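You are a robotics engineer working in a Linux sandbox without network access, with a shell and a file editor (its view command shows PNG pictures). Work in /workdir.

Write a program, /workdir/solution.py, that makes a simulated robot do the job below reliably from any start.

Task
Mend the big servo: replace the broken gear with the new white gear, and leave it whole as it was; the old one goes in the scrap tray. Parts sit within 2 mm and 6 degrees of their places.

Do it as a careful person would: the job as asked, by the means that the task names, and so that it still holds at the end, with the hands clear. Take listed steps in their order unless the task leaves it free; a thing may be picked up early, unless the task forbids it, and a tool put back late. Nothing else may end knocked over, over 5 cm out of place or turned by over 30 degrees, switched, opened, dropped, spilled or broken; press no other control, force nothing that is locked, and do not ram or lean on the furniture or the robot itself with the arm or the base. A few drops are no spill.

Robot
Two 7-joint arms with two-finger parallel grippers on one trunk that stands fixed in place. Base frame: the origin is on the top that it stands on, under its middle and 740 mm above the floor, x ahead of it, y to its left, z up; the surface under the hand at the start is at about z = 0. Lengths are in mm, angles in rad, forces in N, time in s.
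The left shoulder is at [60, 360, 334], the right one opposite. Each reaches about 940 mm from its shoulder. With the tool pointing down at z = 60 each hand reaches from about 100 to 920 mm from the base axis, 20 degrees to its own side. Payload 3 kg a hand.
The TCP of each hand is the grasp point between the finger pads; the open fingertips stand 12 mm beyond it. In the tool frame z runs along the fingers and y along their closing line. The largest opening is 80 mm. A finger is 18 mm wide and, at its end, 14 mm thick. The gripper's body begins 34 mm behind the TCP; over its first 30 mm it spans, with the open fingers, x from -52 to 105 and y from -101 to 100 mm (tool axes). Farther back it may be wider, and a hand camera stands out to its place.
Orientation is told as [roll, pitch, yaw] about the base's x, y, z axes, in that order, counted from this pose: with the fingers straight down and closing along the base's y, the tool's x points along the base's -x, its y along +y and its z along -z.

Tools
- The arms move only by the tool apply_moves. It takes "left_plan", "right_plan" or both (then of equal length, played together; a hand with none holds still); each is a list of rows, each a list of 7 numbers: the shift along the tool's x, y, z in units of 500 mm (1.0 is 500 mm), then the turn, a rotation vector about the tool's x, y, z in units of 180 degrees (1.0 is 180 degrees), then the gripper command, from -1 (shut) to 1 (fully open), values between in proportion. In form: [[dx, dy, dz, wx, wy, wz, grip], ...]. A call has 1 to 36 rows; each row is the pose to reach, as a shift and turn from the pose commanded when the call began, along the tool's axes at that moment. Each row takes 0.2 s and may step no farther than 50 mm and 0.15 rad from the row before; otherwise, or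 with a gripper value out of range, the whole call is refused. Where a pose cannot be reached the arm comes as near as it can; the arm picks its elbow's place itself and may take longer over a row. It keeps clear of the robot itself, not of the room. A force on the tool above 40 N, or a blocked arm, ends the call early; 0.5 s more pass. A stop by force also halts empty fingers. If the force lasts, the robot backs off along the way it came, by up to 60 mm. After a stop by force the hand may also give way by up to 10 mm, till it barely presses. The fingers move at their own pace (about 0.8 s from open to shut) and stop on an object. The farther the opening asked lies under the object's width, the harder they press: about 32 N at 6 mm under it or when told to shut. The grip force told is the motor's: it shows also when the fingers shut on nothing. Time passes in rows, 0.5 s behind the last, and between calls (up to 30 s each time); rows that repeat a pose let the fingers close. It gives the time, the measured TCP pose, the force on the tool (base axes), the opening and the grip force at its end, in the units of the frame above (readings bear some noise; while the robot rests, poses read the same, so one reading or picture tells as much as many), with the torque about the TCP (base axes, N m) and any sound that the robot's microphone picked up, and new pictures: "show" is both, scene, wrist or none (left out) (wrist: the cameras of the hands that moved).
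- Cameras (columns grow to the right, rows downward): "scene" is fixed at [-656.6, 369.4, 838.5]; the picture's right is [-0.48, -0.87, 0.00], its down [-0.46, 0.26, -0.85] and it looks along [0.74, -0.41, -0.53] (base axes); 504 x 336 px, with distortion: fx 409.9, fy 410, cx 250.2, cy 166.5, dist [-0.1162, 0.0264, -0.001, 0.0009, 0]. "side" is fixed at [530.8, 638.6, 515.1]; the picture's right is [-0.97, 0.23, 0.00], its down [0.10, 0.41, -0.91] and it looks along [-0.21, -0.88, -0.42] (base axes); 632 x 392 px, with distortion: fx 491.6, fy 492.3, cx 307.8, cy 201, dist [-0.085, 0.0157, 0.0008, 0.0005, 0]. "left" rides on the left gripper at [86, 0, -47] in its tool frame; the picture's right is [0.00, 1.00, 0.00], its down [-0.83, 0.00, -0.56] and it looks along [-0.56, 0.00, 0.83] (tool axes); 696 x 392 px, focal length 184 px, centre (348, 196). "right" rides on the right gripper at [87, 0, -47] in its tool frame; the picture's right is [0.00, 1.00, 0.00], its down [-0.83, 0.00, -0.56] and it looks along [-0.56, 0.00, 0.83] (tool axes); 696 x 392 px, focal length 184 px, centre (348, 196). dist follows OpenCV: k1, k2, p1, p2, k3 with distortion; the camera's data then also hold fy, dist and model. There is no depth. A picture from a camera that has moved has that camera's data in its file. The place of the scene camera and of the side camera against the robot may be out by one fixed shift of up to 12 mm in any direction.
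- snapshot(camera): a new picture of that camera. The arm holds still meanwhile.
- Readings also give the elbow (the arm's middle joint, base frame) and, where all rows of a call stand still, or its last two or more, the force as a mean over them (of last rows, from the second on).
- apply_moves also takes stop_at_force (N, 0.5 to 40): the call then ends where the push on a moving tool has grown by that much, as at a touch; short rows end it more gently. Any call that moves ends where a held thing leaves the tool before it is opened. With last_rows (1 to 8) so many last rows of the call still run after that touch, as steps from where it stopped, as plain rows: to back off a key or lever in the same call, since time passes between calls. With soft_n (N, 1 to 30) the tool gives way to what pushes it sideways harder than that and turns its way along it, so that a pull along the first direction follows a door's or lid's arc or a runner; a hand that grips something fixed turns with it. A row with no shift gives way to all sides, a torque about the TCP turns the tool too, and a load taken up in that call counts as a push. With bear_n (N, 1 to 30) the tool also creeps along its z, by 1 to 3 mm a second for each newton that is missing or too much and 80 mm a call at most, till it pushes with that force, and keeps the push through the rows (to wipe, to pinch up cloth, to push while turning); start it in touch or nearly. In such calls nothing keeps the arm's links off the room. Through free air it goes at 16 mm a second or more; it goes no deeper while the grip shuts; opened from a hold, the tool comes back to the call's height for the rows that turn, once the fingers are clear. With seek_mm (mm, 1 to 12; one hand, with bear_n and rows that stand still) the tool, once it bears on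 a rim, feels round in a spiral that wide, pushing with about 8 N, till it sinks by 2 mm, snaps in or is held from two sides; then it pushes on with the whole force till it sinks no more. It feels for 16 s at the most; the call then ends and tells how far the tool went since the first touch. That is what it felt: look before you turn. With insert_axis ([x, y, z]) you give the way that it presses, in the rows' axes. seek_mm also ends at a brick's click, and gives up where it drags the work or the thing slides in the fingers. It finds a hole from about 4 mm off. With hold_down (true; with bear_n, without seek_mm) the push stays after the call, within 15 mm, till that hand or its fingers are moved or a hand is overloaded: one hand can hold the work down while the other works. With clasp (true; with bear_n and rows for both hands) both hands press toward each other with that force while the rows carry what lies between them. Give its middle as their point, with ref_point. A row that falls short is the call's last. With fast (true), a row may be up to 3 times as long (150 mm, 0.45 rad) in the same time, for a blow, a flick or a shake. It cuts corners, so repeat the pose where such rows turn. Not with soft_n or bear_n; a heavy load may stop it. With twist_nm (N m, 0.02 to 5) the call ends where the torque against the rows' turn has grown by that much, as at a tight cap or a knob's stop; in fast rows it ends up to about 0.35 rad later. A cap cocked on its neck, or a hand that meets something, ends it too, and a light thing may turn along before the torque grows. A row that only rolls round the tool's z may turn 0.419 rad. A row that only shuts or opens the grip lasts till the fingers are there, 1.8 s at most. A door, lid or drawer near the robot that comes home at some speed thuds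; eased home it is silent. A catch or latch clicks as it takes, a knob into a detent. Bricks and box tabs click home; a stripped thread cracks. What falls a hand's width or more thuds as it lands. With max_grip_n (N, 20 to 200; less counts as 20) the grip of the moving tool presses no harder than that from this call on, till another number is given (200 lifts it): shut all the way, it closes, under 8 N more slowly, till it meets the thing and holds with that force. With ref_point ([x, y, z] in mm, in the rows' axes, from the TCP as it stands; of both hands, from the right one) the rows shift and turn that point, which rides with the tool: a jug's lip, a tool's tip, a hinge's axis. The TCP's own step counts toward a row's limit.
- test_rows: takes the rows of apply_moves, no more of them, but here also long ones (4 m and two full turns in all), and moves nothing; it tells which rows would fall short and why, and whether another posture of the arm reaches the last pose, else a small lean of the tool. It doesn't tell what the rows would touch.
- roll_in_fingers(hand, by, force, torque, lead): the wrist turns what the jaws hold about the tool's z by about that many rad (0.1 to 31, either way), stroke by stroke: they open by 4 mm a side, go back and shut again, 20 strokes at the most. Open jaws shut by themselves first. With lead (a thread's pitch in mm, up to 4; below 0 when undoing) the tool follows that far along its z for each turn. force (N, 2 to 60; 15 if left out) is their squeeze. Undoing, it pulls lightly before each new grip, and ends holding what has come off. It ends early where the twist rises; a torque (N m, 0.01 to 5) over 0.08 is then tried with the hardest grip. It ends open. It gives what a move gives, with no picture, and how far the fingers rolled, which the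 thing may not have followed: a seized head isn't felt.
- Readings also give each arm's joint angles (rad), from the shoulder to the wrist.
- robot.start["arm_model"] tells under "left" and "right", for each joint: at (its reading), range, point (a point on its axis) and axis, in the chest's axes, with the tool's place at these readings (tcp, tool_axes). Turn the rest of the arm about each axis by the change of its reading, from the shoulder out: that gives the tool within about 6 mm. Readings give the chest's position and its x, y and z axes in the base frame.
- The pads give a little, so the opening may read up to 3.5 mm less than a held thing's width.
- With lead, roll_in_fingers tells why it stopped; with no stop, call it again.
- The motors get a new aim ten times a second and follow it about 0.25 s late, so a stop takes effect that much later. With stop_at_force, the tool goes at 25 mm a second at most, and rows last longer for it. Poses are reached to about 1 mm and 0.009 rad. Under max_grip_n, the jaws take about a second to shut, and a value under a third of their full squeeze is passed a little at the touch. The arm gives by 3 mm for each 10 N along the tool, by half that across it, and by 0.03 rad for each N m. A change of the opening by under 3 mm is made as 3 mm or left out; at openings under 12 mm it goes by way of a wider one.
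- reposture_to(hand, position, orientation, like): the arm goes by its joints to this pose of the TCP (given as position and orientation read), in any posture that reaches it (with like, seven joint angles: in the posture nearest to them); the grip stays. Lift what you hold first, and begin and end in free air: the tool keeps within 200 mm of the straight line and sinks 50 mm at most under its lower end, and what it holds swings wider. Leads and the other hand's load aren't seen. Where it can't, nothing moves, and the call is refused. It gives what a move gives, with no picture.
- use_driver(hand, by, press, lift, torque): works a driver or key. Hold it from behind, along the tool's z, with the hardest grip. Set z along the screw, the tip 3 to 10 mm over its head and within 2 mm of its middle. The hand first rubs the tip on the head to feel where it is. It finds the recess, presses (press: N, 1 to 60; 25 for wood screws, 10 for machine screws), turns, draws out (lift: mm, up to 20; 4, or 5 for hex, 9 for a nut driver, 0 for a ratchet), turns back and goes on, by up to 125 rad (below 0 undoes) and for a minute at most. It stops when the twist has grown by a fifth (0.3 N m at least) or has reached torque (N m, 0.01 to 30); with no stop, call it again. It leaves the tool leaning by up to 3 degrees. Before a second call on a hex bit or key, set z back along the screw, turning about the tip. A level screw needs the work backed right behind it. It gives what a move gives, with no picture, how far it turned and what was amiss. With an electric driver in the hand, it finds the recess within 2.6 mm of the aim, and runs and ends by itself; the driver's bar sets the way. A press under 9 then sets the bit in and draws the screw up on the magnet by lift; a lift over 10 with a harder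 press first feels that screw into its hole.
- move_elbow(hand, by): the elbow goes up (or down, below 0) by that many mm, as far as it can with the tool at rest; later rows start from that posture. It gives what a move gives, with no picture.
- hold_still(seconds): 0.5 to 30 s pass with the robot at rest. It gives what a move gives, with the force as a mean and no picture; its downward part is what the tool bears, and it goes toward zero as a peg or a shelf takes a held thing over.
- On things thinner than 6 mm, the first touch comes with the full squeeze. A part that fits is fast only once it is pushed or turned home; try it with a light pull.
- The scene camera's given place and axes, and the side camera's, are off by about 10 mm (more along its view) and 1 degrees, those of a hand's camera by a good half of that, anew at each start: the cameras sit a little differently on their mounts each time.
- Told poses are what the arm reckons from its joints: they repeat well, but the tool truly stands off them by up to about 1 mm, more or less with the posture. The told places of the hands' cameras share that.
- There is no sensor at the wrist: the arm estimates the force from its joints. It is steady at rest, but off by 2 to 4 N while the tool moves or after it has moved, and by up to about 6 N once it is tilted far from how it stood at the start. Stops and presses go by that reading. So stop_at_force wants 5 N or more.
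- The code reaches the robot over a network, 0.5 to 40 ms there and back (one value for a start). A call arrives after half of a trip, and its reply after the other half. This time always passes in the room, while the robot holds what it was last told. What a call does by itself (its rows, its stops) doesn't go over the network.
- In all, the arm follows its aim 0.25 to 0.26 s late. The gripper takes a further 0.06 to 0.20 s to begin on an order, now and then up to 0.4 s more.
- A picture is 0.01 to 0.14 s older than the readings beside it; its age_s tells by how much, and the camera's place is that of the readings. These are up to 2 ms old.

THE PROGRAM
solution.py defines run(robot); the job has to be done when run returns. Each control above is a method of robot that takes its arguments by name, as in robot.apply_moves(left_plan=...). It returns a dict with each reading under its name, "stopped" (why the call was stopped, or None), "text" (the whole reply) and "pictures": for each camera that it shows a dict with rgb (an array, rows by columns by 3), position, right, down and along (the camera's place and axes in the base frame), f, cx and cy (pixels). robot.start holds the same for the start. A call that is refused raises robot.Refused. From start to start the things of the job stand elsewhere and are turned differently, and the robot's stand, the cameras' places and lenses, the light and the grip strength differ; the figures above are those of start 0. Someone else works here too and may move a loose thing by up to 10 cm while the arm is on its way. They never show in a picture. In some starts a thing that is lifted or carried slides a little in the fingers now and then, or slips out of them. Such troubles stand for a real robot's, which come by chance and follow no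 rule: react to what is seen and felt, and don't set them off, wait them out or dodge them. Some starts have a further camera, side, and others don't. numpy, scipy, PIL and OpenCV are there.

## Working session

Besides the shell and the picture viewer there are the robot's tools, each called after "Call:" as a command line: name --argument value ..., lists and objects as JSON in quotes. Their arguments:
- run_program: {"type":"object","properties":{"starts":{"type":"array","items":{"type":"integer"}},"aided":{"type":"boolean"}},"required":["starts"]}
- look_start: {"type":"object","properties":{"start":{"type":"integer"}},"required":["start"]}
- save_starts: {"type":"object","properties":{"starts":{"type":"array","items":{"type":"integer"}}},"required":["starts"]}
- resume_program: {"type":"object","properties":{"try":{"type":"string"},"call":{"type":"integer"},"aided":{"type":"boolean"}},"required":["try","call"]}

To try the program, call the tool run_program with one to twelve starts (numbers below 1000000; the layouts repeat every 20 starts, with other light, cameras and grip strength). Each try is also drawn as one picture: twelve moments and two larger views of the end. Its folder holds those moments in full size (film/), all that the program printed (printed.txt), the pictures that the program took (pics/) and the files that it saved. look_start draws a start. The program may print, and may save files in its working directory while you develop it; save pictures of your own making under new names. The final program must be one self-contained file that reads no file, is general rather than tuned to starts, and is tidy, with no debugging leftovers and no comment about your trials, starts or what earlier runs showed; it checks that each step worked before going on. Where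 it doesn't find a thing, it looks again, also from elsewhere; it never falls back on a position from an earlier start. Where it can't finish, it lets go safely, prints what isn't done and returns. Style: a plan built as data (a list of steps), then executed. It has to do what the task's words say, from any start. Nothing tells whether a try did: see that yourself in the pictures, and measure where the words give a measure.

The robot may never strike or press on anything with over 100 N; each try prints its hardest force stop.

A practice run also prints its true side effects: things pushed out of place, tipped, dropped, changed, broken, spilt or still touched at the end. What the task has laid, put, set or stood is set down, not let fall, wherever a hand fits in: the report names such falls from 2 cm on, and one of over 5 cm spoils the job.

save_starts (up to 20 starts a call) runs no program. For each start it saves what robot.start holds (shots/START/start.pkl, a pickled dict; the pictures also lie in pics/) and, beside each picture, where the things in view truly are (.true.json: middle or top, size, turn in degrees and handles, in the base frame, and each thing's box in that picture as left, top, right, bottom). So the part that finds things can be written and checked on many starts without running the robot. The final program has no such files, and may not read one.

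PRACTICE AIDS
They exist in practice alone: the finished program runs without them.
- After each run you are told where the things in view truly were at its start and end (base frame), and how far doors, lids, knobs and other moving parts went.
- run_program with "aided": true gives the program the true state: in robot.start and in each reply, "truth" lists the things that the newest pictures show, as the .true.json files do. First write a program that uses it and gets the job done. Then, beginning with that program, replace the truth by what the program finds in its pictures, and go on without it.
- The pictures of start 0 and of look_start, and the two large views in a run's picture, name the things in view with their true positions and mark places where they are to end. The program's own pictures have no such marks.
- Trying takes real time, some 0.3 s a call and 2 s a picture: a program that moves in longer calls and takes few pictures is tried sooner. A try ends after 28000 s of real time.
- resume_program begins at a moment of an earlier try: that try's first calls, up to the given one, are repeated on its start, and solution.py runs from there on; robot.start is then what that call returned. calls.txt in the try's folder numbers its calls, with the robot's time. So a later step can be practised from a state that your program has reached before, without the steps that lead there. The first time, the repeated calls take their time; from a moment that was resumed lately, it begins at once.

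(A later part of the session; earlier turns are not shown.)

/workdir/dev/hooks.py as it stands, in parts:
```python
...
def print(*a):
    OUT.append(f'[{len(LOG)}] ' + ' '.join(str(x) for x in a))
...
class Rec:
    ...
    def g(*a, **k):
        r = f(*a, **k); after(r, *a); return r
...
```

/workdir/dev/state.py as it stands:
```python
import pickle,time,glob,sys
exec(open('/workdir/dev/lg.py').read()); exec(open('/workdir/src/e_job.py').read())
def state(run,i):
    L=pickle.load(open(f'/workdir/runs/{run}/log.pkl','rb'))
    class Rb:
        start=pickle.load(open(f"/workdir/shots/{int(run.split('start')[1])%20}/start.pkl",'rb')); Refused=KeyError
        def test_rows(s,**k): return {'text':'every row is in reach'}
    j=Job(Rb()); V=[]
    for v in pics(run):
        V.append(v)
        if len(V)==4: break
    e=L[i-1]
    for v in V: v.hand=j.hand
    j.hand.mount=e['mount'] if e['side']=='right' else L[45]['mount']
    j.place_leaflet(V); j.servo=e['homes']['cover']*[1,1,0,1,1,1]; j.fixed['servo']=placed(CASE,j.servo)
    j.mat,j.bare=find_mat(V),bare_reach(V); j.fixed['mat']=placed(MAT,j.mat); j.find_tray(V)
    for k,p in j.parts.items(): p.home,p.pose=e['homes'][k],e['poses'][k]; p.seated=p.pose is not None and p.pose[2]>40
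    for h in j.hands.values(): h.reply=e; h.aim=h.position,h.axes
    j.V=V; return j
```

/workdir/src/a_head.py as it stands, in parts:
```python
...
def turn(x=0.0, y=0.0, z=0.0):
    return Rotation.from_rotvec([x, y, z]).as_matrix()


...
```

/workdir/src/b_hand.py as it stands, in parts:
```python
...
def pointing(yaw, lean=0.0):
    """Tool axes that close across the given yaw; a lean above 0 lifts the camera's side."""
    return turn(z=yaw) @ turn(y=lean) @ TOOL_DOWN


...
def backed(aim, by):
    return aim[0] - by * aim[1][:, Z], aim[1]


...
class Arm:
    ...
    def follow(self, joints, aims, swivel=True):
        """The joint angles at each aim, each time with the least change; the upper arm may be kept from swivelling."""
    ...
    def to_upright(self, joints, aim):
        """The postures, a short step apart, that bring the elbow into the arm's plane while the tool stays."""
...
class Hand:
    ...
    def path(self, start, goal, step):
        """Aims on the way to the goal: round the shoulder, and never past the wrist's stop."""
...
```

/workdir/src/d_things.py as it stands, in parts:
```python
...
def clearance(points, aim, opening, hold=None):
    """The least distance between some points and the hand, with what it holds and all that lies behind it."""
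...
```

```bash
cd /workdir; grep -v elbow runs/029_start205/out.txt | sed -E 's/ +/ /g' | cut -c1-190 | tail -n +5 | head -50
```

```text
[39] inspect white gear True (227.8 161.8 5.1 | 0 0 90.0) true (228 162 6 | 0 -97)
[39] spoil white gear
[43] inspect white gear True (227.9 161.8 5.2 | 0 0 90.0) true (228 162 6 | 0 -97)
[60] took white gear right w 24.2 [ 0.6 0. 13.9]
[61] SLID white gear [ 0.5 -0.2 8.4 0. ] -> [-0.4 0. 8.2 6.7] tilt 20 tcp [249.8, 128.0, 115.6] w 24.2 spoil/turn_over/go/travel/play
[65] SLID white gear [-0.4 0. 8.2 6.7] -> [ 0.3 -0.7 8.7 30. ] tilt 90 tcp [300.7, 0.3, 215.7] w 24.0 spoil/turn_over/go/travel/play
[66] SLID white gear [ 0.3 -0.7 8.7 30. ] -> [ 239.2 -350.9 239.2 30. ] tilt 90 tcp [539.9, 359.4, 454.2] w 44.0 spoil/turn_over/set_jaws/play
[67] SLID white gear [ 239.2 -350.9 239.2 30. ] -> [-305.3 -127.3 70.2 30. ] tilt 90 tcp [488.9, 237.1, 378.1] w 44.0 spoil/turn_over/travel/play
[68] SLID white gear [-305.3 -127.3 70.2 30. ] -> [-69.1 162.1 -76.4 30. ] tilt 90 tcp [409.4, 140.9, 301.7] w 44.0 spoil/turn_over/travel/play
[69] SLID white gear [-69.1 162.1 -76.4 30. ] -> [ -0.4 152.9 -38.6 30. ] tilt 90 tcp [386.4, 122.8, 281.8] w 44.0 spoil/turn_over/travel/play
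[71] SLID white gear [ -0.4 152.9 -38.6 30. ] -> [ 11.5 146.8 -26.3 30. ] tilt 90 tcp [380.3, 118.5, 277.8] w 44.0 spoil/turn_over/travel/play
[72] SLID white gear [ 11.5 146.8 -26.3 30. ] -> [ 22.5 138.3 -15.1 30. ] tilt 90 tcp [374.6, 113.9, 272.3] w 44.0 spoil/turn_over/travel/play
[73] SLID white gear [ 22.5 138.3 -15.1 30. ] -> [ 29.2 129.5 -2.9 30. ] tilt 90 tcp [368.7, 109.8, 267.5] w 44.0 spoil/turn_over/travel/play
[75] SLID white gear [ 29.2 129.5 -2.9 30. ] -> [ 34.8 118.8 9.6 30. ] tilt 90 tcp [361.7, 105.4, 263.1] w 44.0 spoil/turn_over/travel/play
[76] SLID white gear [ 34.8 118.8 9.6 30. ] -> [ 37.6 112.1 15.3 30. ] tilt 90 tcp [358.5, 102.9, 259.3] w 44.0 spoil/turn_over/travel/play
[77] >> left hand out of reach, approached as far as the arm can: row 1 (row 1: joint 4, 5 at its end (1 is at the shoulder); short by 8.0 mm and 0.105 rad)
[78] >> left hand out of reach, approached as far as the arm can: row 3 (row 3: joint 4, 5 at its end (1 is at the shoulder); short by 7.0 mm and 0.0 rad)
[78] SLID white gear [ 37.6 112.1 15.3 30. ] -> [ 36.9 111.8 35.2 30. ] tilt 90 tcp [343.2, 112.5, 265.1] w 44.0 spoil/turn_over/move/play
[79] SLID white gear [ 36.9 111.8 35.2 30. ] -> [ 33.6 122.4 23.1 30. ] tilt 90 tcp [348.7, 115.0, 270.1] w 44.0 spoil/turn_over/travel/play
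[81] SLID white gear [ 33.6 122.4 23.1 30. ] -> [ 29.7 133.3 11. 30. ] tilt 90 tcp [355.2, 119.2, 274.9] w 44.0 spoil/turn_over/travel/play
[83] SLID white gear [ 29.7 133.3 11. 30. ] -> [ 22.5 143. -2.5 30. ] tilt 90 tcp [361.9, 123.1, 279.1] w 44.0 spoil/turn_over/travel/play
[85] SLID white gear [ 22.5 143. -2.5 30. ] -> [ 13.5 151. -15.1 30. ] tilt 90 tcp [368.1, 126.9, 283.4] w 44.0 spoil/turn_over/travel/play
[87] SLID white gear [ 13.5 151. -15.1 30. ] -> [ 2.3 158.4 -26.8 30. ] tilt 90 tcp [374.1, 131.5, 287.8] w 44.0 spoil/turn_over/travel/play
[89] SLID white gear [ 2.3 158.4 -26.8 30. ] -> [-12.1 163.6 -38.9 30. ] tilt 90 tcp [380.1, 135.1, 293.2] w 44.0 spoil/turn_over/travel/play
[91] SLID white gear [-12.1 163.6 -38.9 30. ] -> [-27.3 167.1 -50.3 30. ] tilt 90 tcp [386.1, 139.6, 297.0] w 44.0 spoil/turn_over/travel/play
[93] SLID white gear [-27.3 167.1 -50.3 30. ] -> [-46.5 167.8 -60.3 30. ] tilt 90 tcp [392.3, 143.0, 301.5] w 44.0 spoil/turn_over/travel/play
[94] SLID white gear [-46.5 167.8 -60.3 30. ] -> [-66.3 168.2 -67.6 30. ] tilt 90 tcp [397.8, 147.7, 306.9] w 44.0 spoil/turn_over/travel/play
[95] SLID white gear [-66.3 168.2 -67.6 30. ] -> [-305. -119.4 76.1 30. ] tilt 90 tcp [482.0, 238.2, 380.5] w 44.0 spoil/turn_over/travel/play
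[96] SLID white gear [-305. -119.4 76.1 30. ] -> [ 238.8 -350.7 239.6 30. ] tilt 90 tcp [539.5, 359.2, 454.6] w 44.0 spoil/turn_over/travel/play
[97] SLID white gear [ 238.8 -350.7 239.6 30. ] -> [0.4 0.1 8.9 5.3] tilt 16 tcp [300.0, -0.1, 214.7] w 24.0 spoil/turn_over/go/travel/play
[98] SLID white gear [0.4 0.1 8.9 5.3] -> [ 1.1 -0. 8.6 0. ] tilt 0 tcp [300.6, -0.1, 214.6] w 24.0 spoil/turn_over/go/travel/play
[98] turned white gear True right 24.0
[107] let go (320.3 -120.8 -0.3 | 0 0 118.2)
[112] inspect white gear True (320.5 -120.9 -0.4 | 0 0 118.2) true (320 -121 0 | 0 -73)
[112] seen white gear True False
[112] take_off white gear
[116] inspect white gear True (320.5 -120.7 -0.9 | 0 0 118.2) true (320 -121 0 | 0 -73)
[133] took white gear right w 10.2 [ 0.3 0. 17.1]
[142] let go (320.1 -120.6 -0.4 | 0 0 90.0)
[142] take_off disc
[155] >> heard: pop
[156] took disc right w 33.0 [-0.3 0. 13.8]
[165] let go (160.3 120.1 0.6 | 0 0 89.8)
[165] spoil disc
[170] inspect disc True (160.2 120.3 -0.5 | 0 0 89.8) true (160 121 0 | 0 -90)
[187] took disc right w 33.0 [-1. 0. 13.8]
[188] SLID servo disc [-1.6 0.4 7.5 0.3] -> [-1.8 -0.7 8.2 4.3] tilt 13 tcp [183.8, 105.6, 86.7] w 33.0 spoil/turn_over/go/travel/play
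[192] SLID servo disc [-1.8 -0.7 8.2 4.3] -> [-1.4 -0.4 8. 29.7] tilt 89 tcp [299.7, 0.0, 215.3] w 33.0 spoil/turn_over/go/travel/play
[193] SLID servo disc [-1.4 -0.4 8. 29.7] -> [ 237.7 -351.7 239.1 29.7] tilt 89 tcp [539.4, 359.7, 454.4] w 53.0 spoil/turn_over/set_jaws/play
[194] SLID servo disc [ 237.7 -351.7 239.1 29.7] -> [-305.2 -125. 67.5 29.7] tilt 89 tcp [488.2, 236.4, 377.7] w 53.0 spoil/turn_over/travel/play
```

```bash
cd /workdir; python3 - <<'E'
exec(open('/workdir/dev/state.py').read())
np.set_printoptions(precision=2,suppress=True,linewidth=200)
j=state('028_start209',60); pts=j.fixed['leaflet']
for M in ([300,0,215],[300,0,190],[320,0,200],[330,0,240],[350,0,300],[380,0,330],[320,0,450]):
 for yaw in (45,-45,-135,135):
  out=[]
  for side,h in j.hands.items():
    s=h.outward; A=turn(x=-s*math.pi/2)@pointing(math.radians(yaw)); g=(np.array(M,float),A)
    q0=list(h.arm.follow(h.arm.to_upright(h.joints,h.aim)[-1],h.path(h.aim,h.resting,25),False))[-1]
    for st in (h.resting,(np.array([250,-s*100,60.]),pointing(-s*1.57)),(np.array([400,s*280,60.]),pointing(-s*1.57))):
      q=list(h.arm.follow(q0,h.path(h.resting,st,25),False))[-1]
      aims=h.path(st,backed(g,45),25)+h.path(backed(g,45),g,25)
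      Q=np.array(list(h.arm.follow(q,aims,False)))
      m=((Q[:,:,None]-h.arm.limits)*[1,-1]).min((0,2)); out.append('%5.2f/%d'%(m.min(),m.argmin()+1))
    out.append('c%.0f'%clearance(pts,g,50))
  print(M,yaw,*out)
E
```

```text
[300, 0, 215] 45  0.10/4  0.11/4  0.11/4 c18 -1.41/5 -1.41/5 -1.41/5 c76
[300, 0, 215] -45 -1.41/5 -1.41/5 -1.41/5 c48  0.10/4  0.11/4  0.11/4 c46
[300, 0, 215] -135 -1.41/5 -1.41/5 -1.41/5 c18 -0.06/7 -0.06/7 -0.06/7 c47
[300, 0, 215] 135 -0.06/7 -0.06/7 -0.06/7 c20 -1.41/5 -1.41/5 -1.41/5 c46
[300, 0, 190] 45  0.12/4  0.14/4  0.14/4 c8 -1.41/5 -1.41/5 -1.41/5 c65
[300, 0, 190] -45 -1.41/5 -1.41/5 -1.41/5 c37  0.12/4  0.14/4  0.14/4 c35
[300, 0, 190] -135 -1.41/5 -1.41/5 -1.41/5 c8 -0.13/7 -0.13/7 -0.13/7 c36
[300, 0, 190] 135 -0.13/7 -0.13/7 -0.13/7 c9 -1.41/5 -1.41/5 -1.41/5 c35
[320, 0, 200] 45  0.16/4  0.18/4  0.18/4 c-5 -1.44/5 -1.44/5 -1.44/5 c52
[320, 0, 200] -45 -1.44/5 -1.44/5 -1.44/5 c24  0.16/4  0.18/4  0.18/4 c21
[320, 0, 200] -135 -1.44/5 -1.44/5 -1.44/5 c-5 -0.08/7 -0.08/7 -0.08/7 c24
[320, 0, 200] 135 -0.08/7 -0.08/7 -0.08/7 c-1 -1.44/5 -1.44/5 -1.44/5 c21
[330, 0, 240] 45  0.16/4  0.16/4  0.16/4 c3 -1.45/5 -1.45/5 -1.45/5 c60
[330, 0, 240] -45 -1.45/5 -1.45/5 -1.45/5 c32  0.16/4  0.16/4  0.16/4 c30
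[330, 0, 240] -135 -1.45/5 -1.45/5 -1.45/5 c3  0.04/7  0.04/7  0.04/7 c32
[330, 0, 240] 135  0.04/7  0.04/7  0.04/7 c5 -1.45/5 -1.45/5 -1.45/5 c30
[350, 0, 300] 45  0.18/4  0.18/4  0.18/4 c11 -1.49/5 -1.49/5 -1.49/5 c78
[350, 0, 300] -45 -1.49/5 -1.49/5 -1.49/5 c56  0.18/4  0.18/4  0.18/4 c38
[350, 0, 300] -135 -1.49/5 -1.49/5 -1.49/5 c11  0.17/4  0.18/4  0.17/4 c40
[350, 0, 300] 135  0.17/4  0.18/4  0.17/4 c12 -1.49/5 -1.49/5 -1.49/5 c38
[380, 0, 330] 45  0.27/4  0.27/4  0.21/4 c7 -1.43/5 -1.43/5 -1.43/5 c78
[380, 0, 330] -45 -1.43/5 -1.43/5 -1.43/5 c56  0.26/4  0.26/4  0.21/4 c29
[380, 0, 330] -135 -1.43/5 -1.43/5 -1.43/5 c7  0.24/4  0.25/4  0.17/4 c26
[380, 0, 330] 135  0.24/4  0.25/4  0.17/4 c3 -1.43/5 -1.43/5 -1.43/5 c29
[320, 0, 450] 45  0.18/4  0.18/4  0.18/4 c134 -1.57/5 -1.57/5 -1.57/5 c204
[320, 0, 450] -45 -1.57/5 -1.57/5 -1.57/5 c183  0.18/4  0.18/4  0.18/4 c156
[320, 0, 450] -135 -1.57/5 -1.57/5 -1.57/5 c134  0.18/4  0.18/4  0.12/4 c152
[320, 0, 450] 135  0.18/4  0.18/4  0.12/4 c130 -1.57/5 -1.57/5 -1.57/5 c156
```

```bash
cd /workdir; python3 - <<'E'
exec(open('/workdir/dev/state.py').read())
np.set_printoptions(precision=2,suppress=True,linewidth=200)
j=state('028_start209',60); pts=j.fixed['leaflet']
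def line(st,g):
    spin=Rotation.from_matrix(g[1]@st[1].T).as_rotvec()
    return [(st[0]+t*(g[0]-st[0]),turn(*t*spin)@st[1]) for t in np.arange(1,31)/30]
for M in ([300,0,215],[310,0,230],[330,0,280]):
 M=np.array(M,float)
 for yaw in (45,-45):
  out=[]
  for side,h in j.hands.items():
    s=h.outward; A=turn(x=-s*math.pi/2)@pointing(math.radians(yaw)); g=(M,A)
    q0=list(h.arm.follow(h.arm.to_upright(h.joints,h.aim)[-1],h.path(h.aim,h.resting,25),False))[-1]
    for st,gg in ((h.resting,backed(g,50)),((M,pointing(-s*1.0)),g),((M,pointing(0)),g)):
      q=list(h.arm.follow(q0,h.path(h.resting,st,25),False))[-1]
      aims=line(st,gg)
      Q=np.array(list(h.arm.follow(q,aims,False))); Q2=np.array(list(h.arm.follow(q,aims)))
      m=((Q[:,:,None]-h.arm.limits)*[1,-1]).min((0,2)); out.append('%5.2f/%d d%.1f c%.0f'%(m.min(),m.argmin()+1,np.abs(Q2[:,2]).max(),min(clearance(pts,a,50) for a in aims)))
    out.append('|')
  print(M,yaw,*out)
E
```

```text
[300.   0. 215.] 45  0.07/4 d0.5 c5  0.18/4 d0.8 c18  0.16/4 d2.1 c18 |  0.10/4 d0.1 c74  0.18/4 d0.4 c59  0.18/4 d0.6 c76 |
[300.   0. 215.] -45  0.10/4 d0.1 c38  0.18/4 d0.4 c25  0.18/4 d0.6 c48 |  0.07/4 d0.5 c45  0.18/4 d0.8 c46  0.16/4 d2.1 c46 |
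[310.   0. 230.] 45  0.09/4 d0.5 c5  0.19/4 d0.8 c16  0.18/4 d2.0 c16 |  0.11/4 d0.1 c74  0.19/4 d0.4 c56  0.19/4 d0.6 c73 |
[310.   0. 230.] -45  0.11/4 d0.1 c39  0.19/4 d0.4 c23  0.19/4 d0.6 c46 |  0.09/4 d0.5 c43  0.19/4 d0.8 c43  0.18/4 d2.0 c43 |
[330.   0. 280.] 45  0.12/4 d0.4 c17  0.21/4 d1.0 c19  0.21/4 d1.8 c19 |  0.13/4 d0.1 c83  0.21/4 d0.4 c60  0.21/4 d0.7 c79 |
[330.   0. 280.] -45  0.13/4 d0.1 c47  0.21/4 d0.4 c36  0.21/4 d0.7 c56 |  0.12/4 d0.4 c46  0.21/4 d1.0 c47  0.21/4 d1.8 c47 |
```

```bash
cd /workdir; ls; ls dev src; wc -l src/*; cat dev/build.sh; cat dev/ed.py; cat dev/ev.sh
```

```text
__pycache__
dev
old
pics
runs
shots
solution.py
src
start0
v
dev:
build.sh
drops.py
e1.py
e10.py
e11.py
e12.py
e2.py
e3.py
e4.py
e5.py
e6.py
e7.py
e8.py
e9.py
ed.py
ev.sh
flip.py
hooks.py
kin.py
lg.py
lib.py
mont.py
pm.py
q1.py
q10.py
q11.py
q12.py
q13.py
q14.py
q15.py
q2.py
q3.py
q4.py
q5.py
q6.py
q7.py
q8.py
q9.py
s1.py
state.py
t1.py
t10.py
t2.py
t3.py
t4.py
t5.py
t6.py
t7.py
t8.py
t9.py
tl.py
truthloc.py
v1.py

src:
a_head.py
b_hand.py
c_vision.py
d_things.py
e_job.py
   83 src/a_head.py
  253 src/b_hand.py
  248 src/c_vision.py
  161 src/d_things.py
  524 src/e_job.py
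 1269 total
#!/bin/bash
cd /workdir; cat src/[a-z]_*.py "$@" > solution.py; python3 -m py_compile solution.py && wc -l solution.py
def ed(f,*pairs):
    p=f'/workdir/src/{f}.py' if '/' not in f else f; s=open(p).read()
    for a,b in zip(pairs[::2],pairs[1::2]):
        assert s.count(a)==1,(f,s.count(a),a[:70]); s=s.replace(a,b)
    open(p,'w').write(s)
def cut(f,a,b,new):
    p=f'/workdir/src/{f}.py'; s=open(p).read(); i=s.index(a); j=s.index(b,i) if b else len(s)
    open(p,'w').write(s[:i]+new+s[j:])
#!/bin/bash
# notable events of a run
cd /workdir/runs; for d in $(ls -d ${1}_start* | sort -V); do echo "== $d"; grep -hE "${3:-SLID|MOVED|STOP|thud|setback|Stopped|Error|False|lower left|leant|>> [^h]}" $d/out.txt | sed -E 's/ +/ /g; s/\.0([],])/\1/g; s/\/(go|travel|play|move|rise)//g' | cut -c1-170 | head -${2:-10}; done
```

```bash
cd /workdir; cat src/a_head.py src/b_hand.py
```

```text
"""Mend the big servo: swap its broken gear for the new white one.

The right hand and its camera do the job; the left hand helps where the right one does not reach.
Lengths are in mm, angles in rad, forces in N. A pose is (x, y, z, tilt about x, tilt about y, yaw)
of a thing's underside; an aim is (position, axes) of a hand's tool.
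"""
import contextlib
import itertools
import math
from dataclasses import dataclass

import cv2
import numpy as np
from scipy.optimize import least_squares
from scipy.spatial.transform import Rotation

X, Y, Z, TILT_X, TILT_Y, YAW = range(6)
UP = np.array([0.0, 0.0, 1.0])


class Trouble(Exception):
    """A step cannot be finished."""


class Setback(Trouble):
    """A step went wrong, but may be tried again."""


# ---------------------------------------------------------------- geometry

def turn(x=0.0, y=0.0, z=0.0):
    return Rotation.from_rotvec([x, y, z]).as_matrix()


def wrap(angle):
    return (angle + math.pi) % (2 * math.pi) - math.pi


def level_pose(x, y, z=0.0, yaw=0.0):
    return np.array([x, y, z, 0.0, 0.0, yaw])


def axes_of(pose):
    return turn(pose[TILT_X], pose[TILT_Y]) @ turn(z=pose[YAW])


def placed(points, pose):
    return points @ axes_of(pose).T + pose[:3]


def within(points, pose, size):
    """Which points lie over a rectangle."""
    return (np.abs((points - pose[:3]) @ axes_of(pose))[..., :2] < np.array(size) / 2).all(-1)


def rings(radius, *heights, count=48):
    angle = np.linspace(0, 2 * math.pi, count, endpoint=False)
    return np.vstack([np.c_[radius * np.cos(angle), radius * np.sin(angle), np.full(count, z)] for z in heights])


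def lattice(xs, ys, *zs):
    return np.stack(np.meshgrid(xs, ys, zs, indexing="ij"), -1).reshape(-1, 3).astype(float)


def slab(length, width, height, pitch=6.0):
    return lattice(*(np.linspace(-side / 2, side / 2, math.ceil(side / pitch) + 1) for side in (length, width)), height)


def frame(length, width, height):
    points = slab(length, width, height, 4.0)
    return points[(np.abs(points[:, 0]) > length / 2 - 1) | (np.abs(points[:, 1]) > width / 2 - 1)]


def rounded(length, width, radius, height):
    x, y = length / 2 - radius, width / 2 - radius
    return np.vstack([rings(radius, 0, count=16) + corner for corner in lattice((-x, x), (-y, y), height)])


def grid_round(point, reach, pitch):
    span = np.arange(-reach, reach + pitch / 2, pitch)
    return lattice(span, span, 0).reshape(len(span), len(span), 3) + point


# ---------------------------------------------------------------- the hands

TOOL_DOWN = np.diag([-1.0, 1.0, -1.0])
FINGERTIP = 12.0                            # beyond the tool's point
CAMERA = np.array([87.0, 0.0, -47.0])       # in the tool's axes
GRIP_FORCE = 40
WRIST_HEIGHT = 207.0                        # behind the tool's point
NEAREST, FARTHEST = 270.0, 770.0            # of the wrist from the shoulder
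SIDE_ROOM, FRONT_ROOM = 145.0, 605.0        # how far an arm may stand out beside and ahead of its shoulder
REST = np.array([480.0, 0.0, 120.0])        # of the tool from the shoulder
BALL = 55.0                                 # radius of the balls that stand for the elbow and the wrist
ROOM = 10.0                                 # kept round a hand on its way


def pointing(yaw, lean=0.0):
    """Tool axes that close across the given yaw; a lean above 0 lifts the camera's side."""
    return turn(z=yaw) @ turn(y=lean) @ TOOL_DOWN


def yaw_of(axes):
    return math.atan2(-axes[0, 1], axes[1, 1])


def raised(aim, by):
    return aim[0] + by * UP, aim[1]


def backed(aim, by):
    return aim[0] - by * aim[1][:, Z], aim[1]


def top_of(aims):
    return max(position[Z] for position, _ in aims)


class Arm:
    """The joints and links of one arm, after the robot's own model of them."""

    def __init__(self, model, chest):
        self.zero, self.limits = np.array(model["at"]), np.array(model["range"])
        self.points, self.hinges = np.array(model["point"]) + chest, np.array(model["axis"])
        self.tool = np.array(model["tcp"]) + chest, np.array(model["tool_axes"]).T

    def skeleton(self, joints):
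        """A point on the axis of each joint, these axes, and the tool's aim."""
        place, axes, points, hinges = np.zeros(3), np.eye(3), [], []
        spins = Rotation.from_rotvec(self.hinges * (joints - self.zero)[:, None]).as_matrix()
        for spin, point, hinge in zip(spins, self.points, self.hinges):
            points.append(place + axes @ point)
            hinges.append(axes @ hinge)
            place, axes = place + axes @ (point - spin @ point), axes @ spin
        return np.array(points), np.array(hinges), (place + axes @ self.tool[0], axes @ self.tool[1])

    def follow(self, joints, aims, swivel=True):
        """The joint angles at each aim, each time with the least change; the upper arm may be kept from swivelling."""
        for position, axes in aims:
            for _ in range(6):
                points, hinges, tool = self.skeleton(joints)
                miss = np.r_[(position - tool[0]) / 1000, Rotation.from_matrix(axes @ tool[1].T).as_rotvec()]
                if np.linalg.norm(miss) < 0.002:
                    break
                rates = np.c_[np.cross(hinges, tool[0] - points) / 1000, hinges].T * [1, 1, swivel, 1, 1, 1, 1]
                joints = joints + rates.T @ np.linalg.solve(rates @ rates.T + 1e-3 * np.eye(6), miss)
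            yield joints

    def to_upright(self, joints, aim):
        """The postures, a short step apart, that bring the elbow into the arm's plane while the tool stays."""
        count = round(abs(joints[2]) / 0.25 + 0.3)
        step = joints[2] / max(count, 1) * np.array([1, 0, -1, 0, 0, 0, 0])
        postures = [joints]
        for _ in range(count):
            postures += self.follow(postures[-1] + step, [aim], swivel=False)
        return postures

    def at_ease(self, joints, points=()):
        """Whether a posture is nearly upright, off the joints' stops, and clear of the walls and of some points."""
        (shoulder, _, _, elbow, _, wrist, _), hinges, _ = self.skeleton(joints)
        balls = np.array([elbow + 57 * hinges[3], elbow - 57 * hinges[3], (elbow + 2 * wrist) / 3,
                          wrist, wrist - 60 * hinges[5]])
        return ((joints[:, None] - self.limits) * [1, -1] > 0.02).all() and abs(joints[2]) < 0.7 \
            and ((balls - shoulder)[:, :2] * [1, np.sign(shoulder[Y])] + BALL < [FRONT_ROOM, SIDE_ROOM]).all() \
            and np.linalg.norm(balls[:, None] - np.reshape(points, (-1, 3)), axis=-1).min(initial=1000) > BALL + ROOM


class Hand:
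    """One arm with its gripper and its camera."""

    def __init__(self, robot, side):
        self.robot, self.side, self.reply = robot, side, robot.start
        self.outward = 1 if side == "left" else -1
        self.arm = Arm(robot.start["arm_model"][side], robot.start["chest position"])
        self.shoulder = self.arm.points[0, :2]
        self.resting = self.arm.points[0] + REST, pointing(0)
        self.facing = turn(x=-self.outward * math.pi / 2) @ pointing(math.pi / 4)    # the other hand, jaws crosswise
        self.opening = min(80.0, self.width)
        self.aim = self.position, self.axes
        self.mount = np.zeros(6)    # shift and turn of the camera from its told place
        self.heard = ""

    @property
    def position(self):
        return np.array(self.reply[self.side + "_position"], float)

    @property
    def axes(self):
        return Rotation.from_euler("xyz", self.reply[self.side + "_orientation"]).as_matrix() @ TOOL_DOWN

    @property
    def joints(self):
        return np.array(self.reply[self.side + "_joint angles"], float)

    @property
    def force(self):
        return np.array(self.reply[self.side + "_contact_force"], float)

    @property
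    def width(self):
        return self.reply[self.side + "_gripper_width"]

    def polar(self, position, axes):
        """Radius and bearing from the shoulder, height, and the wrist's turn from the middle of its range."""
        x, y = position[:2] - self.shoulder
        bearing = math.atan2(y, x)
        return np.array([math.hypot(x, y), bearing, position[2],
                         wrap(yaw_of(axes) - bearing + self.outward * math.pi / 4)])

    def leeway(self, point):
        """How far a point lies inside the area that the wrist can work over."""
        x, y = point[:2] - self.shoulder
        radius = math.hypot(x, y)
        return min(radius - NEAREST, FARTHEST - radius, FRONT_ROOM - 90 - x, SIDE_ROOM - 110 - self.outward * y)

    def comfortable(self, aim):
        """A quick judgement of whether the arm can work at an aim."""
        wrist = backed(aim, WRIST_HEIGHT)[0]
        return self.leeway(wrist) > 0 and abs(self.polar(wrist, aim[1])[3]) < 2.75

    def drawn_in(self, aim):
        """The aim at the same bearing that takes least room: near the shoulder, with the narrow side outward."""
        bearing = self.polar(*aim)[1]
        inner = self.shoulder + (NEAREST + 40) * np.array([math.cos(bearing), math.sin(bearing)])
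        return np.r_[inner, aim[0][Z]], turn(z=wrap(2 * (bearing - yaw_of(aim[1]))) / 2) @ aim[1]

    def path(self, start, goal, step):
        """Aims on the way to the goal: round the shoulder, and never past the wrist's stop."""
        first = self.polar(*start)
        change = self.polar(*goal) - first
        spin = change[1] + change[3]
        tip = Rotation.from_matrix(turn(z=-spin) @ goal[1] @ start[1].T).as_rotvec()
        length = math.hypot(change[0], change[2], change[1] * (first[0] + max(change[0], 0)))
        count = max(1, math.ceil(length / step), math.ceil((abs(spin) + np.linalg.norm(tip)) / 0.13))
        aims = []
        for share in np.arange(1, count + 1) / count:
            radius, bearing, z, _ = first + share * change
            position = np.r_[self.shoulder + radius * np.array([math.cos(bearing), math.sin(bearing)]), z]
            aims.append((position, turn(z=share * spin) @ turn(*share * tip) @ start[1]))
        return aims

    def rows(self, aims):
        position, axes = self.aim
        rows, last = [], np.zeros(3)
        for place, facing in aims:
            spin = Rotation.from_matrix(axes.T @ facing).as_rotvec()
            if np.linalg.norm(spin - last) > math.pi:    # past half a turn
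                spin *= 1 - 2 * math.pi / np.linalg.norm(spin)
            rows.append(np.r_[(place - position) @ axes / 500, spin / math.pi, self.opening / 40 - 1].tolist())
            last = spin
        return {self.side + "_plan": rows}

    def reaches(self, aims, points):
        """Whether the arm can pass through some aims, clear of some points and of the robot itself."""
        aims = aims[::-1][::max(2, math.ceil(len(aims) / 34))][::-1]
        postures = self.arm.follow(self.arm.to_upright(self.joints, self.aim)[-1], [self.aim, *aims], swivel=False)
        eases = [self.arm.at_ease(joints, points) for joints in postures]
        try:
            return eases[-1] and eases == sorted(eases) \
                and "every row is in reach" in self.robot.test_rows(**self.rows(aims))["text"]
        except self.robot.Refused:
            return False

    def play(self, aims, **limits):
        self.reply = self.robot.apply_moves(**self.rows(aims), **limits)
        self.heard += self.reply["text"]
        arrived = not self.reply["stopped"] and "out of reach" not in self.reply["text"] \
            and np.linalg.norm(aims[-1][0] - self.position) < 14
        self.aim = aims[-1] if arrived else (self.position, self.axes)
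        return arrived

    def easy_stretch(self, aims):
        """How many of the aims the arm passes before its elbow has drifted too far."""
        return len(list(itertools.takewhile(self.arm.at_ease, self.arm.follow(self.joints, aims))))

    def raise_elbow(self):
        position, axes = self.aim
        orientation = Rotation.from_matrix(axes @ TOOL_DOWN).as_euler("xyz")
        with contextlib.suppress(self.robot.Refused):
            for joints in self.arm.to_upright(self.joints, self.aim)[1:]:
                self.reply = self.robot.reposture_to(hand=self.side, position=position.tolist(),
                                                     orientation=orientation.tolist(), like=joints.tolist())

    def travel(self, aims):
        """Pass through some aims. False if the arm was stopped or fell short."""
        while aims:
            if not self.easy_stretch(aims[:1]):
                self.raise_elbow()
            count = max(1, self.easy_stretch(aims[:16]))
            if not self.play(aims[:count]):
                return False
            aims = aims[count:]
        return True

    def move(self, goal, step, **limits):
        aims = self.path(self.aim, goal, step)
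        return all(self.play(aims[first:first + 22], **limits) for first in range(0, len(aims), 22))

    def rise(self, by, step=12.0):
        return self.move(raised(self.aim, by), step)

    def settle(self, goal):
        """Go to an aim close by in free air, and make up for what the joints stick."""
        arrived = self.move((self.aim[0] + goal[0] - self.position, goal[1] @ self.axes.T @ self.aim[1]), 3.0)
        for _ in range(4):
            miss = goal[0] - self.position
            if not arrived or (np.abs(miss[:2]).max() < 0.2 and abs(miss[2]) < 0.4):
                break
            arrived = self.move((self.aim[0] + 0.8 * miss, self.aim[1]), 3.0)
        return arrived

    def lower(self, z):
        """Let the tool down in short steps until it is at z or something bears it; gives the height left."""
        sag, lag = self.position[Z] - self.aim[0][Z], 0.0
        while self.aim[0][Z] + sag > z + 0.1 or lag > 1.4:
            moved = self.rise(-1.0 if lag > 1 else max(-2.1, z - sag - self.aim[0][Z]), step=0.71)
            height = self.position[Z]
            lag = height - self.aim[0][Z] - sag
            if not moved or lag > 2.4:
                self.rise(lag)
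                return height - z
        return 0.0

    def relax(self):
        """Stop pushing on what is held."""
        self.move((self.position, self.axes), 3.0)

    def set_jaws(self, opening):
        if opening != self.opening:
            self.opening = opening
            self.play([self.aim] * 3, max_grip_n=GRIP_FORCE)

    def look(self):
        return View(self.robot.snapshot(camera=self.side)["pictures"][self.side], self)
```

```bash
cd /workdir; cat src/c_vision.py
```

```text
# ---------------------------------------------------------------- seeing

COMPASS = rings(1.0, 0)[:, :2]


def balanced(rgb):
    """The picture with the colour of its largest plain area, the table, made grey."""
    pixels = rgb[::6, ::6].reshape(-1, 3).astype(float)
    pixels = pixels[pixels.sum(1) > 90]
    shares = pixels / pixels.sum(1, keepdims=True)
    cast = np.median(shares, 0)
    for spread in (0.03, 0.015):
        cast = shares[np.abs(shares - cast).max(1) < spread].mean(0)
    return np.maximum(rgb / (3 * cast), 1).astype(np.float32)


@dataclass(frozen=True)
class Tint:
    hue: float          # degrees
    spread: float
    saturation: float   # the least that counts

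    def strength(self, rgb, zoom=1):
        """How strongly each pixel shows the colour; 0 where it does not."""
        smooth = cv2.GaussianBlur(rgb, (0, 0), 0.4 * zoom)
        hue, saturation, value = cv2.split(cv2.cvtColor(smooth + 1, cv2.COLOR_RGB2HSV))
        match = np.clip(2 - 2 * np.abs((hue - self.hue + 180) % 360 - 180) / self.spread, 0, 1)
        return np.where(saturation * match > self.saturation, saturation * value * match, 0).astype(np.float32)


RED, ORANGE = Tint(-8, 22, 0.2), Tint(20, 12, 0.4)


@dataclass(frozen=True)
class Mark:
    """Round edges about a part's pin hole."""
    height: float
    radii: tuple        # below 0 where the inside is the darker side
    blur: float
    clear: float = 0.9  # how much of these edges shows in a good view


class View:
    """A picture of a hand's camera, with what is needed to relate it to the room."""

    def __init__(self, picture, hand):
        self.rgb, self.hand = balanced(picture["rgb"]), hand
        self.told_place = np.array(picture["position"], float)
        self.told_axes = np.array([picture["right"], picture["down"], picture["along"]], float).T
        self.focal, self.centre = picture["f"], np.array([picture["cx"], picture["cy"]], float)
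        self.size = np.array(self.rgb.shape[1::-1])

    def camera(self):
        mount = self.hand.mount
        return self.told_place + self.told_axes @ mount[:3], self.told_axes @ turn(*mount[3:])

    def project(self, points):
        place, axes = self.camera()
        seen = (points - place) @ axes
        return self.centre + self.focal * seen[..., :2] / np.maximum(seen[..., 2:], 1e-3)

    def in_line(self, point, z):
        """The point at height z that lies in line with the given one."""
        place = self.camera()[0]
        return point + (place - point) * (z - point[2]) / (place[2] - point[2])

    def sample(self, points):
        """The colours at a grid of points; black outside the picture."""
        pixels = self.project(points).astype(np.float32)
        return cv2.remap(self.rgb, pixels[..., 0], pixels[..., 1], cv2.INTER_LINEAR)

    def lightness(self, points, weights):
        return np.log((self.sample(points) @ weights).clip(0) + 25)

    def mark_scores(self, grid, mark, weights):
        """How well, up to about 1, the edges round each point of a level grid follow a mark."""
        pitch = grid[1, 0, 0] - grid[0, 0, 0]
        blur = mark.blur / pitch
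        shown = cv2.erode((self.sample(grid).min(-1) > 0).astype(np.uint8), np.ones((2 * round(2 * blur) + 3,) * 2))
        slopes = np.array(np.gradient(cv2.GaussianBlur(self.lightness(grid, weights), (0, 0), blur), pitch))
        slopes *= shown / (np.linalg.norm(slopes, axis=0) + 0.025)
        size = math.ceil(np.abs(mark.radii).max() / pitch + 2 * blur)
        offsets = np.mgrid[-size:size + 1, -size:size + 1]
        distance = np.linalg.norm(offsets, axis=0)
        bands = [np.sign(radius) * np.exp(-((distance - abs(radius) / pitch) / blur) ** 2) for radius in mark.radii]
        kernels = -offsets / distance.clip(1) * np.mean([band / abs(band.sum()) for band in bands], 0) / mark.clear
        return sum(cv2.filter2D(slope, -1, kernel, borderType=cv2.BORDER_CONSTANT)
                   for slope, kernel in zip(slopes, kernels))

    def find_mark(self, mark, weights, near, reach):
        """The middle of a mark within reach of a point, and its score."""
        grid = grid_round(near, reach + np.abs(mark.radii).max() + 3, 0.25)
        return peak(self.mark_scores(grid, mark, weights) * (np.linalg.norm(grid - near, axis=-1) < reach), grid)

    def outline(self, points, tint, slack):
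        """How far the patch of a colour near these points extends in each direction; NaN where it is cut off."""
        expected = self.project(points)
        low = np.clip(expected.min(0) - slack, 0, self.size).astype(int)
        high = np.clip(expected.max(0) + slack, 0, self.size).astype(int)
        if (high - low).min() < 8:
            return None
        zoom = 3
        crop = cv2.resize(self.rgb[low[1]:high[1], low[0]:high[0]], None, fx=zoom, fy=zoom,
                          interpolation=cv2.INTER_CUBIC)
        strength = tint.strength(crop, zoom)
        mask = strength > 0.45 * cv2.dilate(strength, np.ones((4 * zoom + 1,) * 2))
        mask = cv2.morphologyEx(mask.astype(np.uint8), cv2.MORPH_OPEN, np.ones((2 * zoom - 1,) * 2))
        edges = cv2.findContours(mask, cv2.RETR_EXTERNAL, cv2.CHAIN_APPROX_NONE)[0]
        area = cv2.contourArea(cv2.convexHull(expected.astype(np.float32))) * zoom ** 2
        edges = [(edge[:, 0] + 0.5) / zoom - 0.5 + low for edge in edges if cv2.contourArea(edge) > 0.3 * area]
        if not edges:
            return None
        edge = min(edges, key=lambda e: np.linalg.norm(e.mean(0) - expected.mean(0)))
        extent = edge @ COMPASS.T
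        farthest = edge[extent.argmax(0)]
        whole = (farthest > low + 1).all(1) & (farthest < high - 2).all(1)
        return np.where(whole, extent.max(0), np.nan) if whole.mean() > 0.4 else None

    def misfit(self, points, outline):
        return ((self.project(points) @ COMPASS.T).max(0) - outline)[~np.isnan(outline)]


def peak(scores, grid):
    """Where on a grid the scores are highest, to a fraction of its pitch, and how high."""
    i, j = np.unravel_index(scores.argmax(), scores.shape)
    near = np.s_[max(i - 3, 0):i + 4, max(j - 3, 0):j + 4]
    weights = np.exp(25 * (scores[near] / max(scores[i, j], 1e-6) - 1).clip(-5))
    return np.average(grid[near], (0, 1), weights), scores[i, j]


def crossing(views, points):
    """Where the lines of sight through some points meet, and by how much they miss."""
    rows, targets = [0.01 * np.eye(3)], [0.01 * points[0]]
    for view, point in zip(views, points):
        sight = point - view.camera()[0]
        rows.append(np.eye(3) - np.outer(sight, sight) / (sight @ sight))
        targets.append(rows[-1] @ point)
    point, miss, *_ = np.linalg.lstsq(np.vstack(rows), np.concatenate(targets), rcond=None)
    return point, math.sqrt(miss.sum())


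def sightings(views, shape, pose, tint, slack):
    """The views that show a patch of this colour near a shape, each with its outline."""
    found = [(view, view.outline(placed(shape, pose), tint, slack)) for view in views]
    return [(view, outline) for view, outline in found if outline is not None]


def fit_pose(seen, shape, guess, free):
    """The pose in which a shape fills the sighted outlines best, and the pixels that are left over."""
    pose = guess.copy()

    def misfit(values):
        pose[list(free)] = values[1:]
        points = placed(shape, pose)
        return np.concatenate([view.misfit(points, outline) + values[0] for view, outline in seen]
                              + [values[:1]])

    best = least_squares(misfit, np.r_[0.0, guess[list(free)]], loss="soft_l1", f_scale=0.4, x_scale="jac").x
    return pose, float(np.abs(misfit(best)).mean())


def fit_mount(hand, seen, shape, guess):
    """Set the camera's mount so that all sightings agree on one upright shape; gives its pose and the misfit."""
    pose = guess.copy()

    def misfit(values):
        hand.mount, pose[:2] = values[:6], values[6:8]
        points = placed(shape, pose)
        leash = values[:6] / [15, 15, 25, 0.015, 0.015, 0.015]
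        return np.concatenate([view.misfit(points, outline) + values[8] for view, outline in seen]
                              + [leash, values[8:]])

    best = least_squares(misfit, np.r_[hand.mount, guess[:2], 0.0], loss="soft_l1", f_scale=0.4, x_scale="jac").x
    return pose, float(np.abs(misfit(best)).mean())


CELL = 2.0
TABLE = lattice(np.arange(20, 640, CELL), np.arange(-480, 440, CELL), 0).reshape(310, 460, 3)


def patches(mask, least, most):
    """The patches of a mask over TABLE that have a fitting area, largest first, each as its points."""
    count, labels, stats, _ = cv2.connectedComponentsWithStats(mask.astype(np.uint8))
    areas = stats[:, cv2.CC_STAT_AREA] * CELL ** 2
    order = [i for i in np.argsort(-areas) if i > 0 and least < areas[i] < most]
    return [TABLE[labels == i] for i in order]


def box_round(points):
    """The level pose of the smallest rectangle round some points, its x along the longer side."""
    (x, y), (a, b), angle = cv2.minAreaRect(points[:, :2].astype(np.float32))
    return level_pose(x, y, yaw=math.radians(angle if a > b else angle + 90))


def mean_over(views, feature, z=0.0):
    """A feature of the colours at height z over TABLE, averaged over the views, less its usual value."""
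    colours = [view.sample(TABLE + z * UP) for view in views]
    shown = [cv2.erode((c.sum(-1) > 0).astype(np.uint8), np.ones((3, 3))) for c in colours]
    total, count = sum(feature(c) * s for c, s in zip(colours, shown)), sum(shown)
    mean = total / np.maximum(count, 1)
    return np.where(count > 0, mean - np.median(mean[count > 0]), 0).astype(np.float32)


def find_edges(image, depth, yaws, least):
    """The level pose at which a figure's edges step up most in an image over TABLE, or None.

    depth(x, y) tells how far a point lies inside the figure."""
    offsets = grid_round(np.zeros(3), 220, CELL)[..., :2]
    best_score, best = least, None
    for yaw in yaws:
        inside = depth(*np.moveaxis(offsets @ turn(z=yaw)[:2, :2], -1, 0))
        kernel = inside * np.exp(-(inside / 4) ** 2)
        kernel = np.where(kernel > 0, kernel / kernel.clip(min=0).sum(), -kernel / kernel.clip(max=0).sum())
        scores = cv2.filter2D(image, -1, kernel, borderType=cv2.BORDER_CONSTANT)
        point, score = peak(scores[30:-30], TABLE[30:-30])
        if score > best_score:
            best_score, best = score, level_pose(*point, yaw=yaw)
    return best


def bare_reach(views):
    """How far plain, empty table extends round each point of TABLE."""
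    reaches = []
    for view in views:
        colours = view.sample(TABLE)
        light = cv2.GaussianBlur(np.log(colours + 15), (0, 0), 1.5)
        plain = (np.linalg.norm(np.gradient(light, axis=(0, 1)), axis=0).max(-1) < 0.04) \
            & (np.ptp(light, axis=-1) < 0.16) & (colours.min(-1) > 0)
        reaches.append(CELL * cv2.distanceTransform(plain.astype(np.uint8), cv2.DIST_L2, 3))
    return np.max(reaches, 0)


def find_leaflet(views):
    """The foot of the leaning leaflet, x pointing away: a long step from the table to the paper."""
    light = mean_over(views, lambda rgb: np.log(rgb.mean(-1) + 10))
    return find_edges(light, lambda x, y: np.where(np.abs(y) < LEAFLET_WIDTH / 2, x, 0),
                      np.radians(np.arange(-40, 41, 1.0)), 0.15)


def find_mat(views):
    def greenness(rgb):
        return np.clip((rgb @ [-0.5, 1, -0.5]) / (rgb.mean(-1) + 10), -0.02, 0.1)

    return find_edges(mean_over(views, greenness, MAT_TOP),
                      lambda x, y: np.minimum(MAT_SIZE[0] / 2 - np.abs(x), MAT_SIZE[1] / 2 - np.abs(y)),
                      np.radians(np.arange(-90, 90, 1.5)), 0.03)
```

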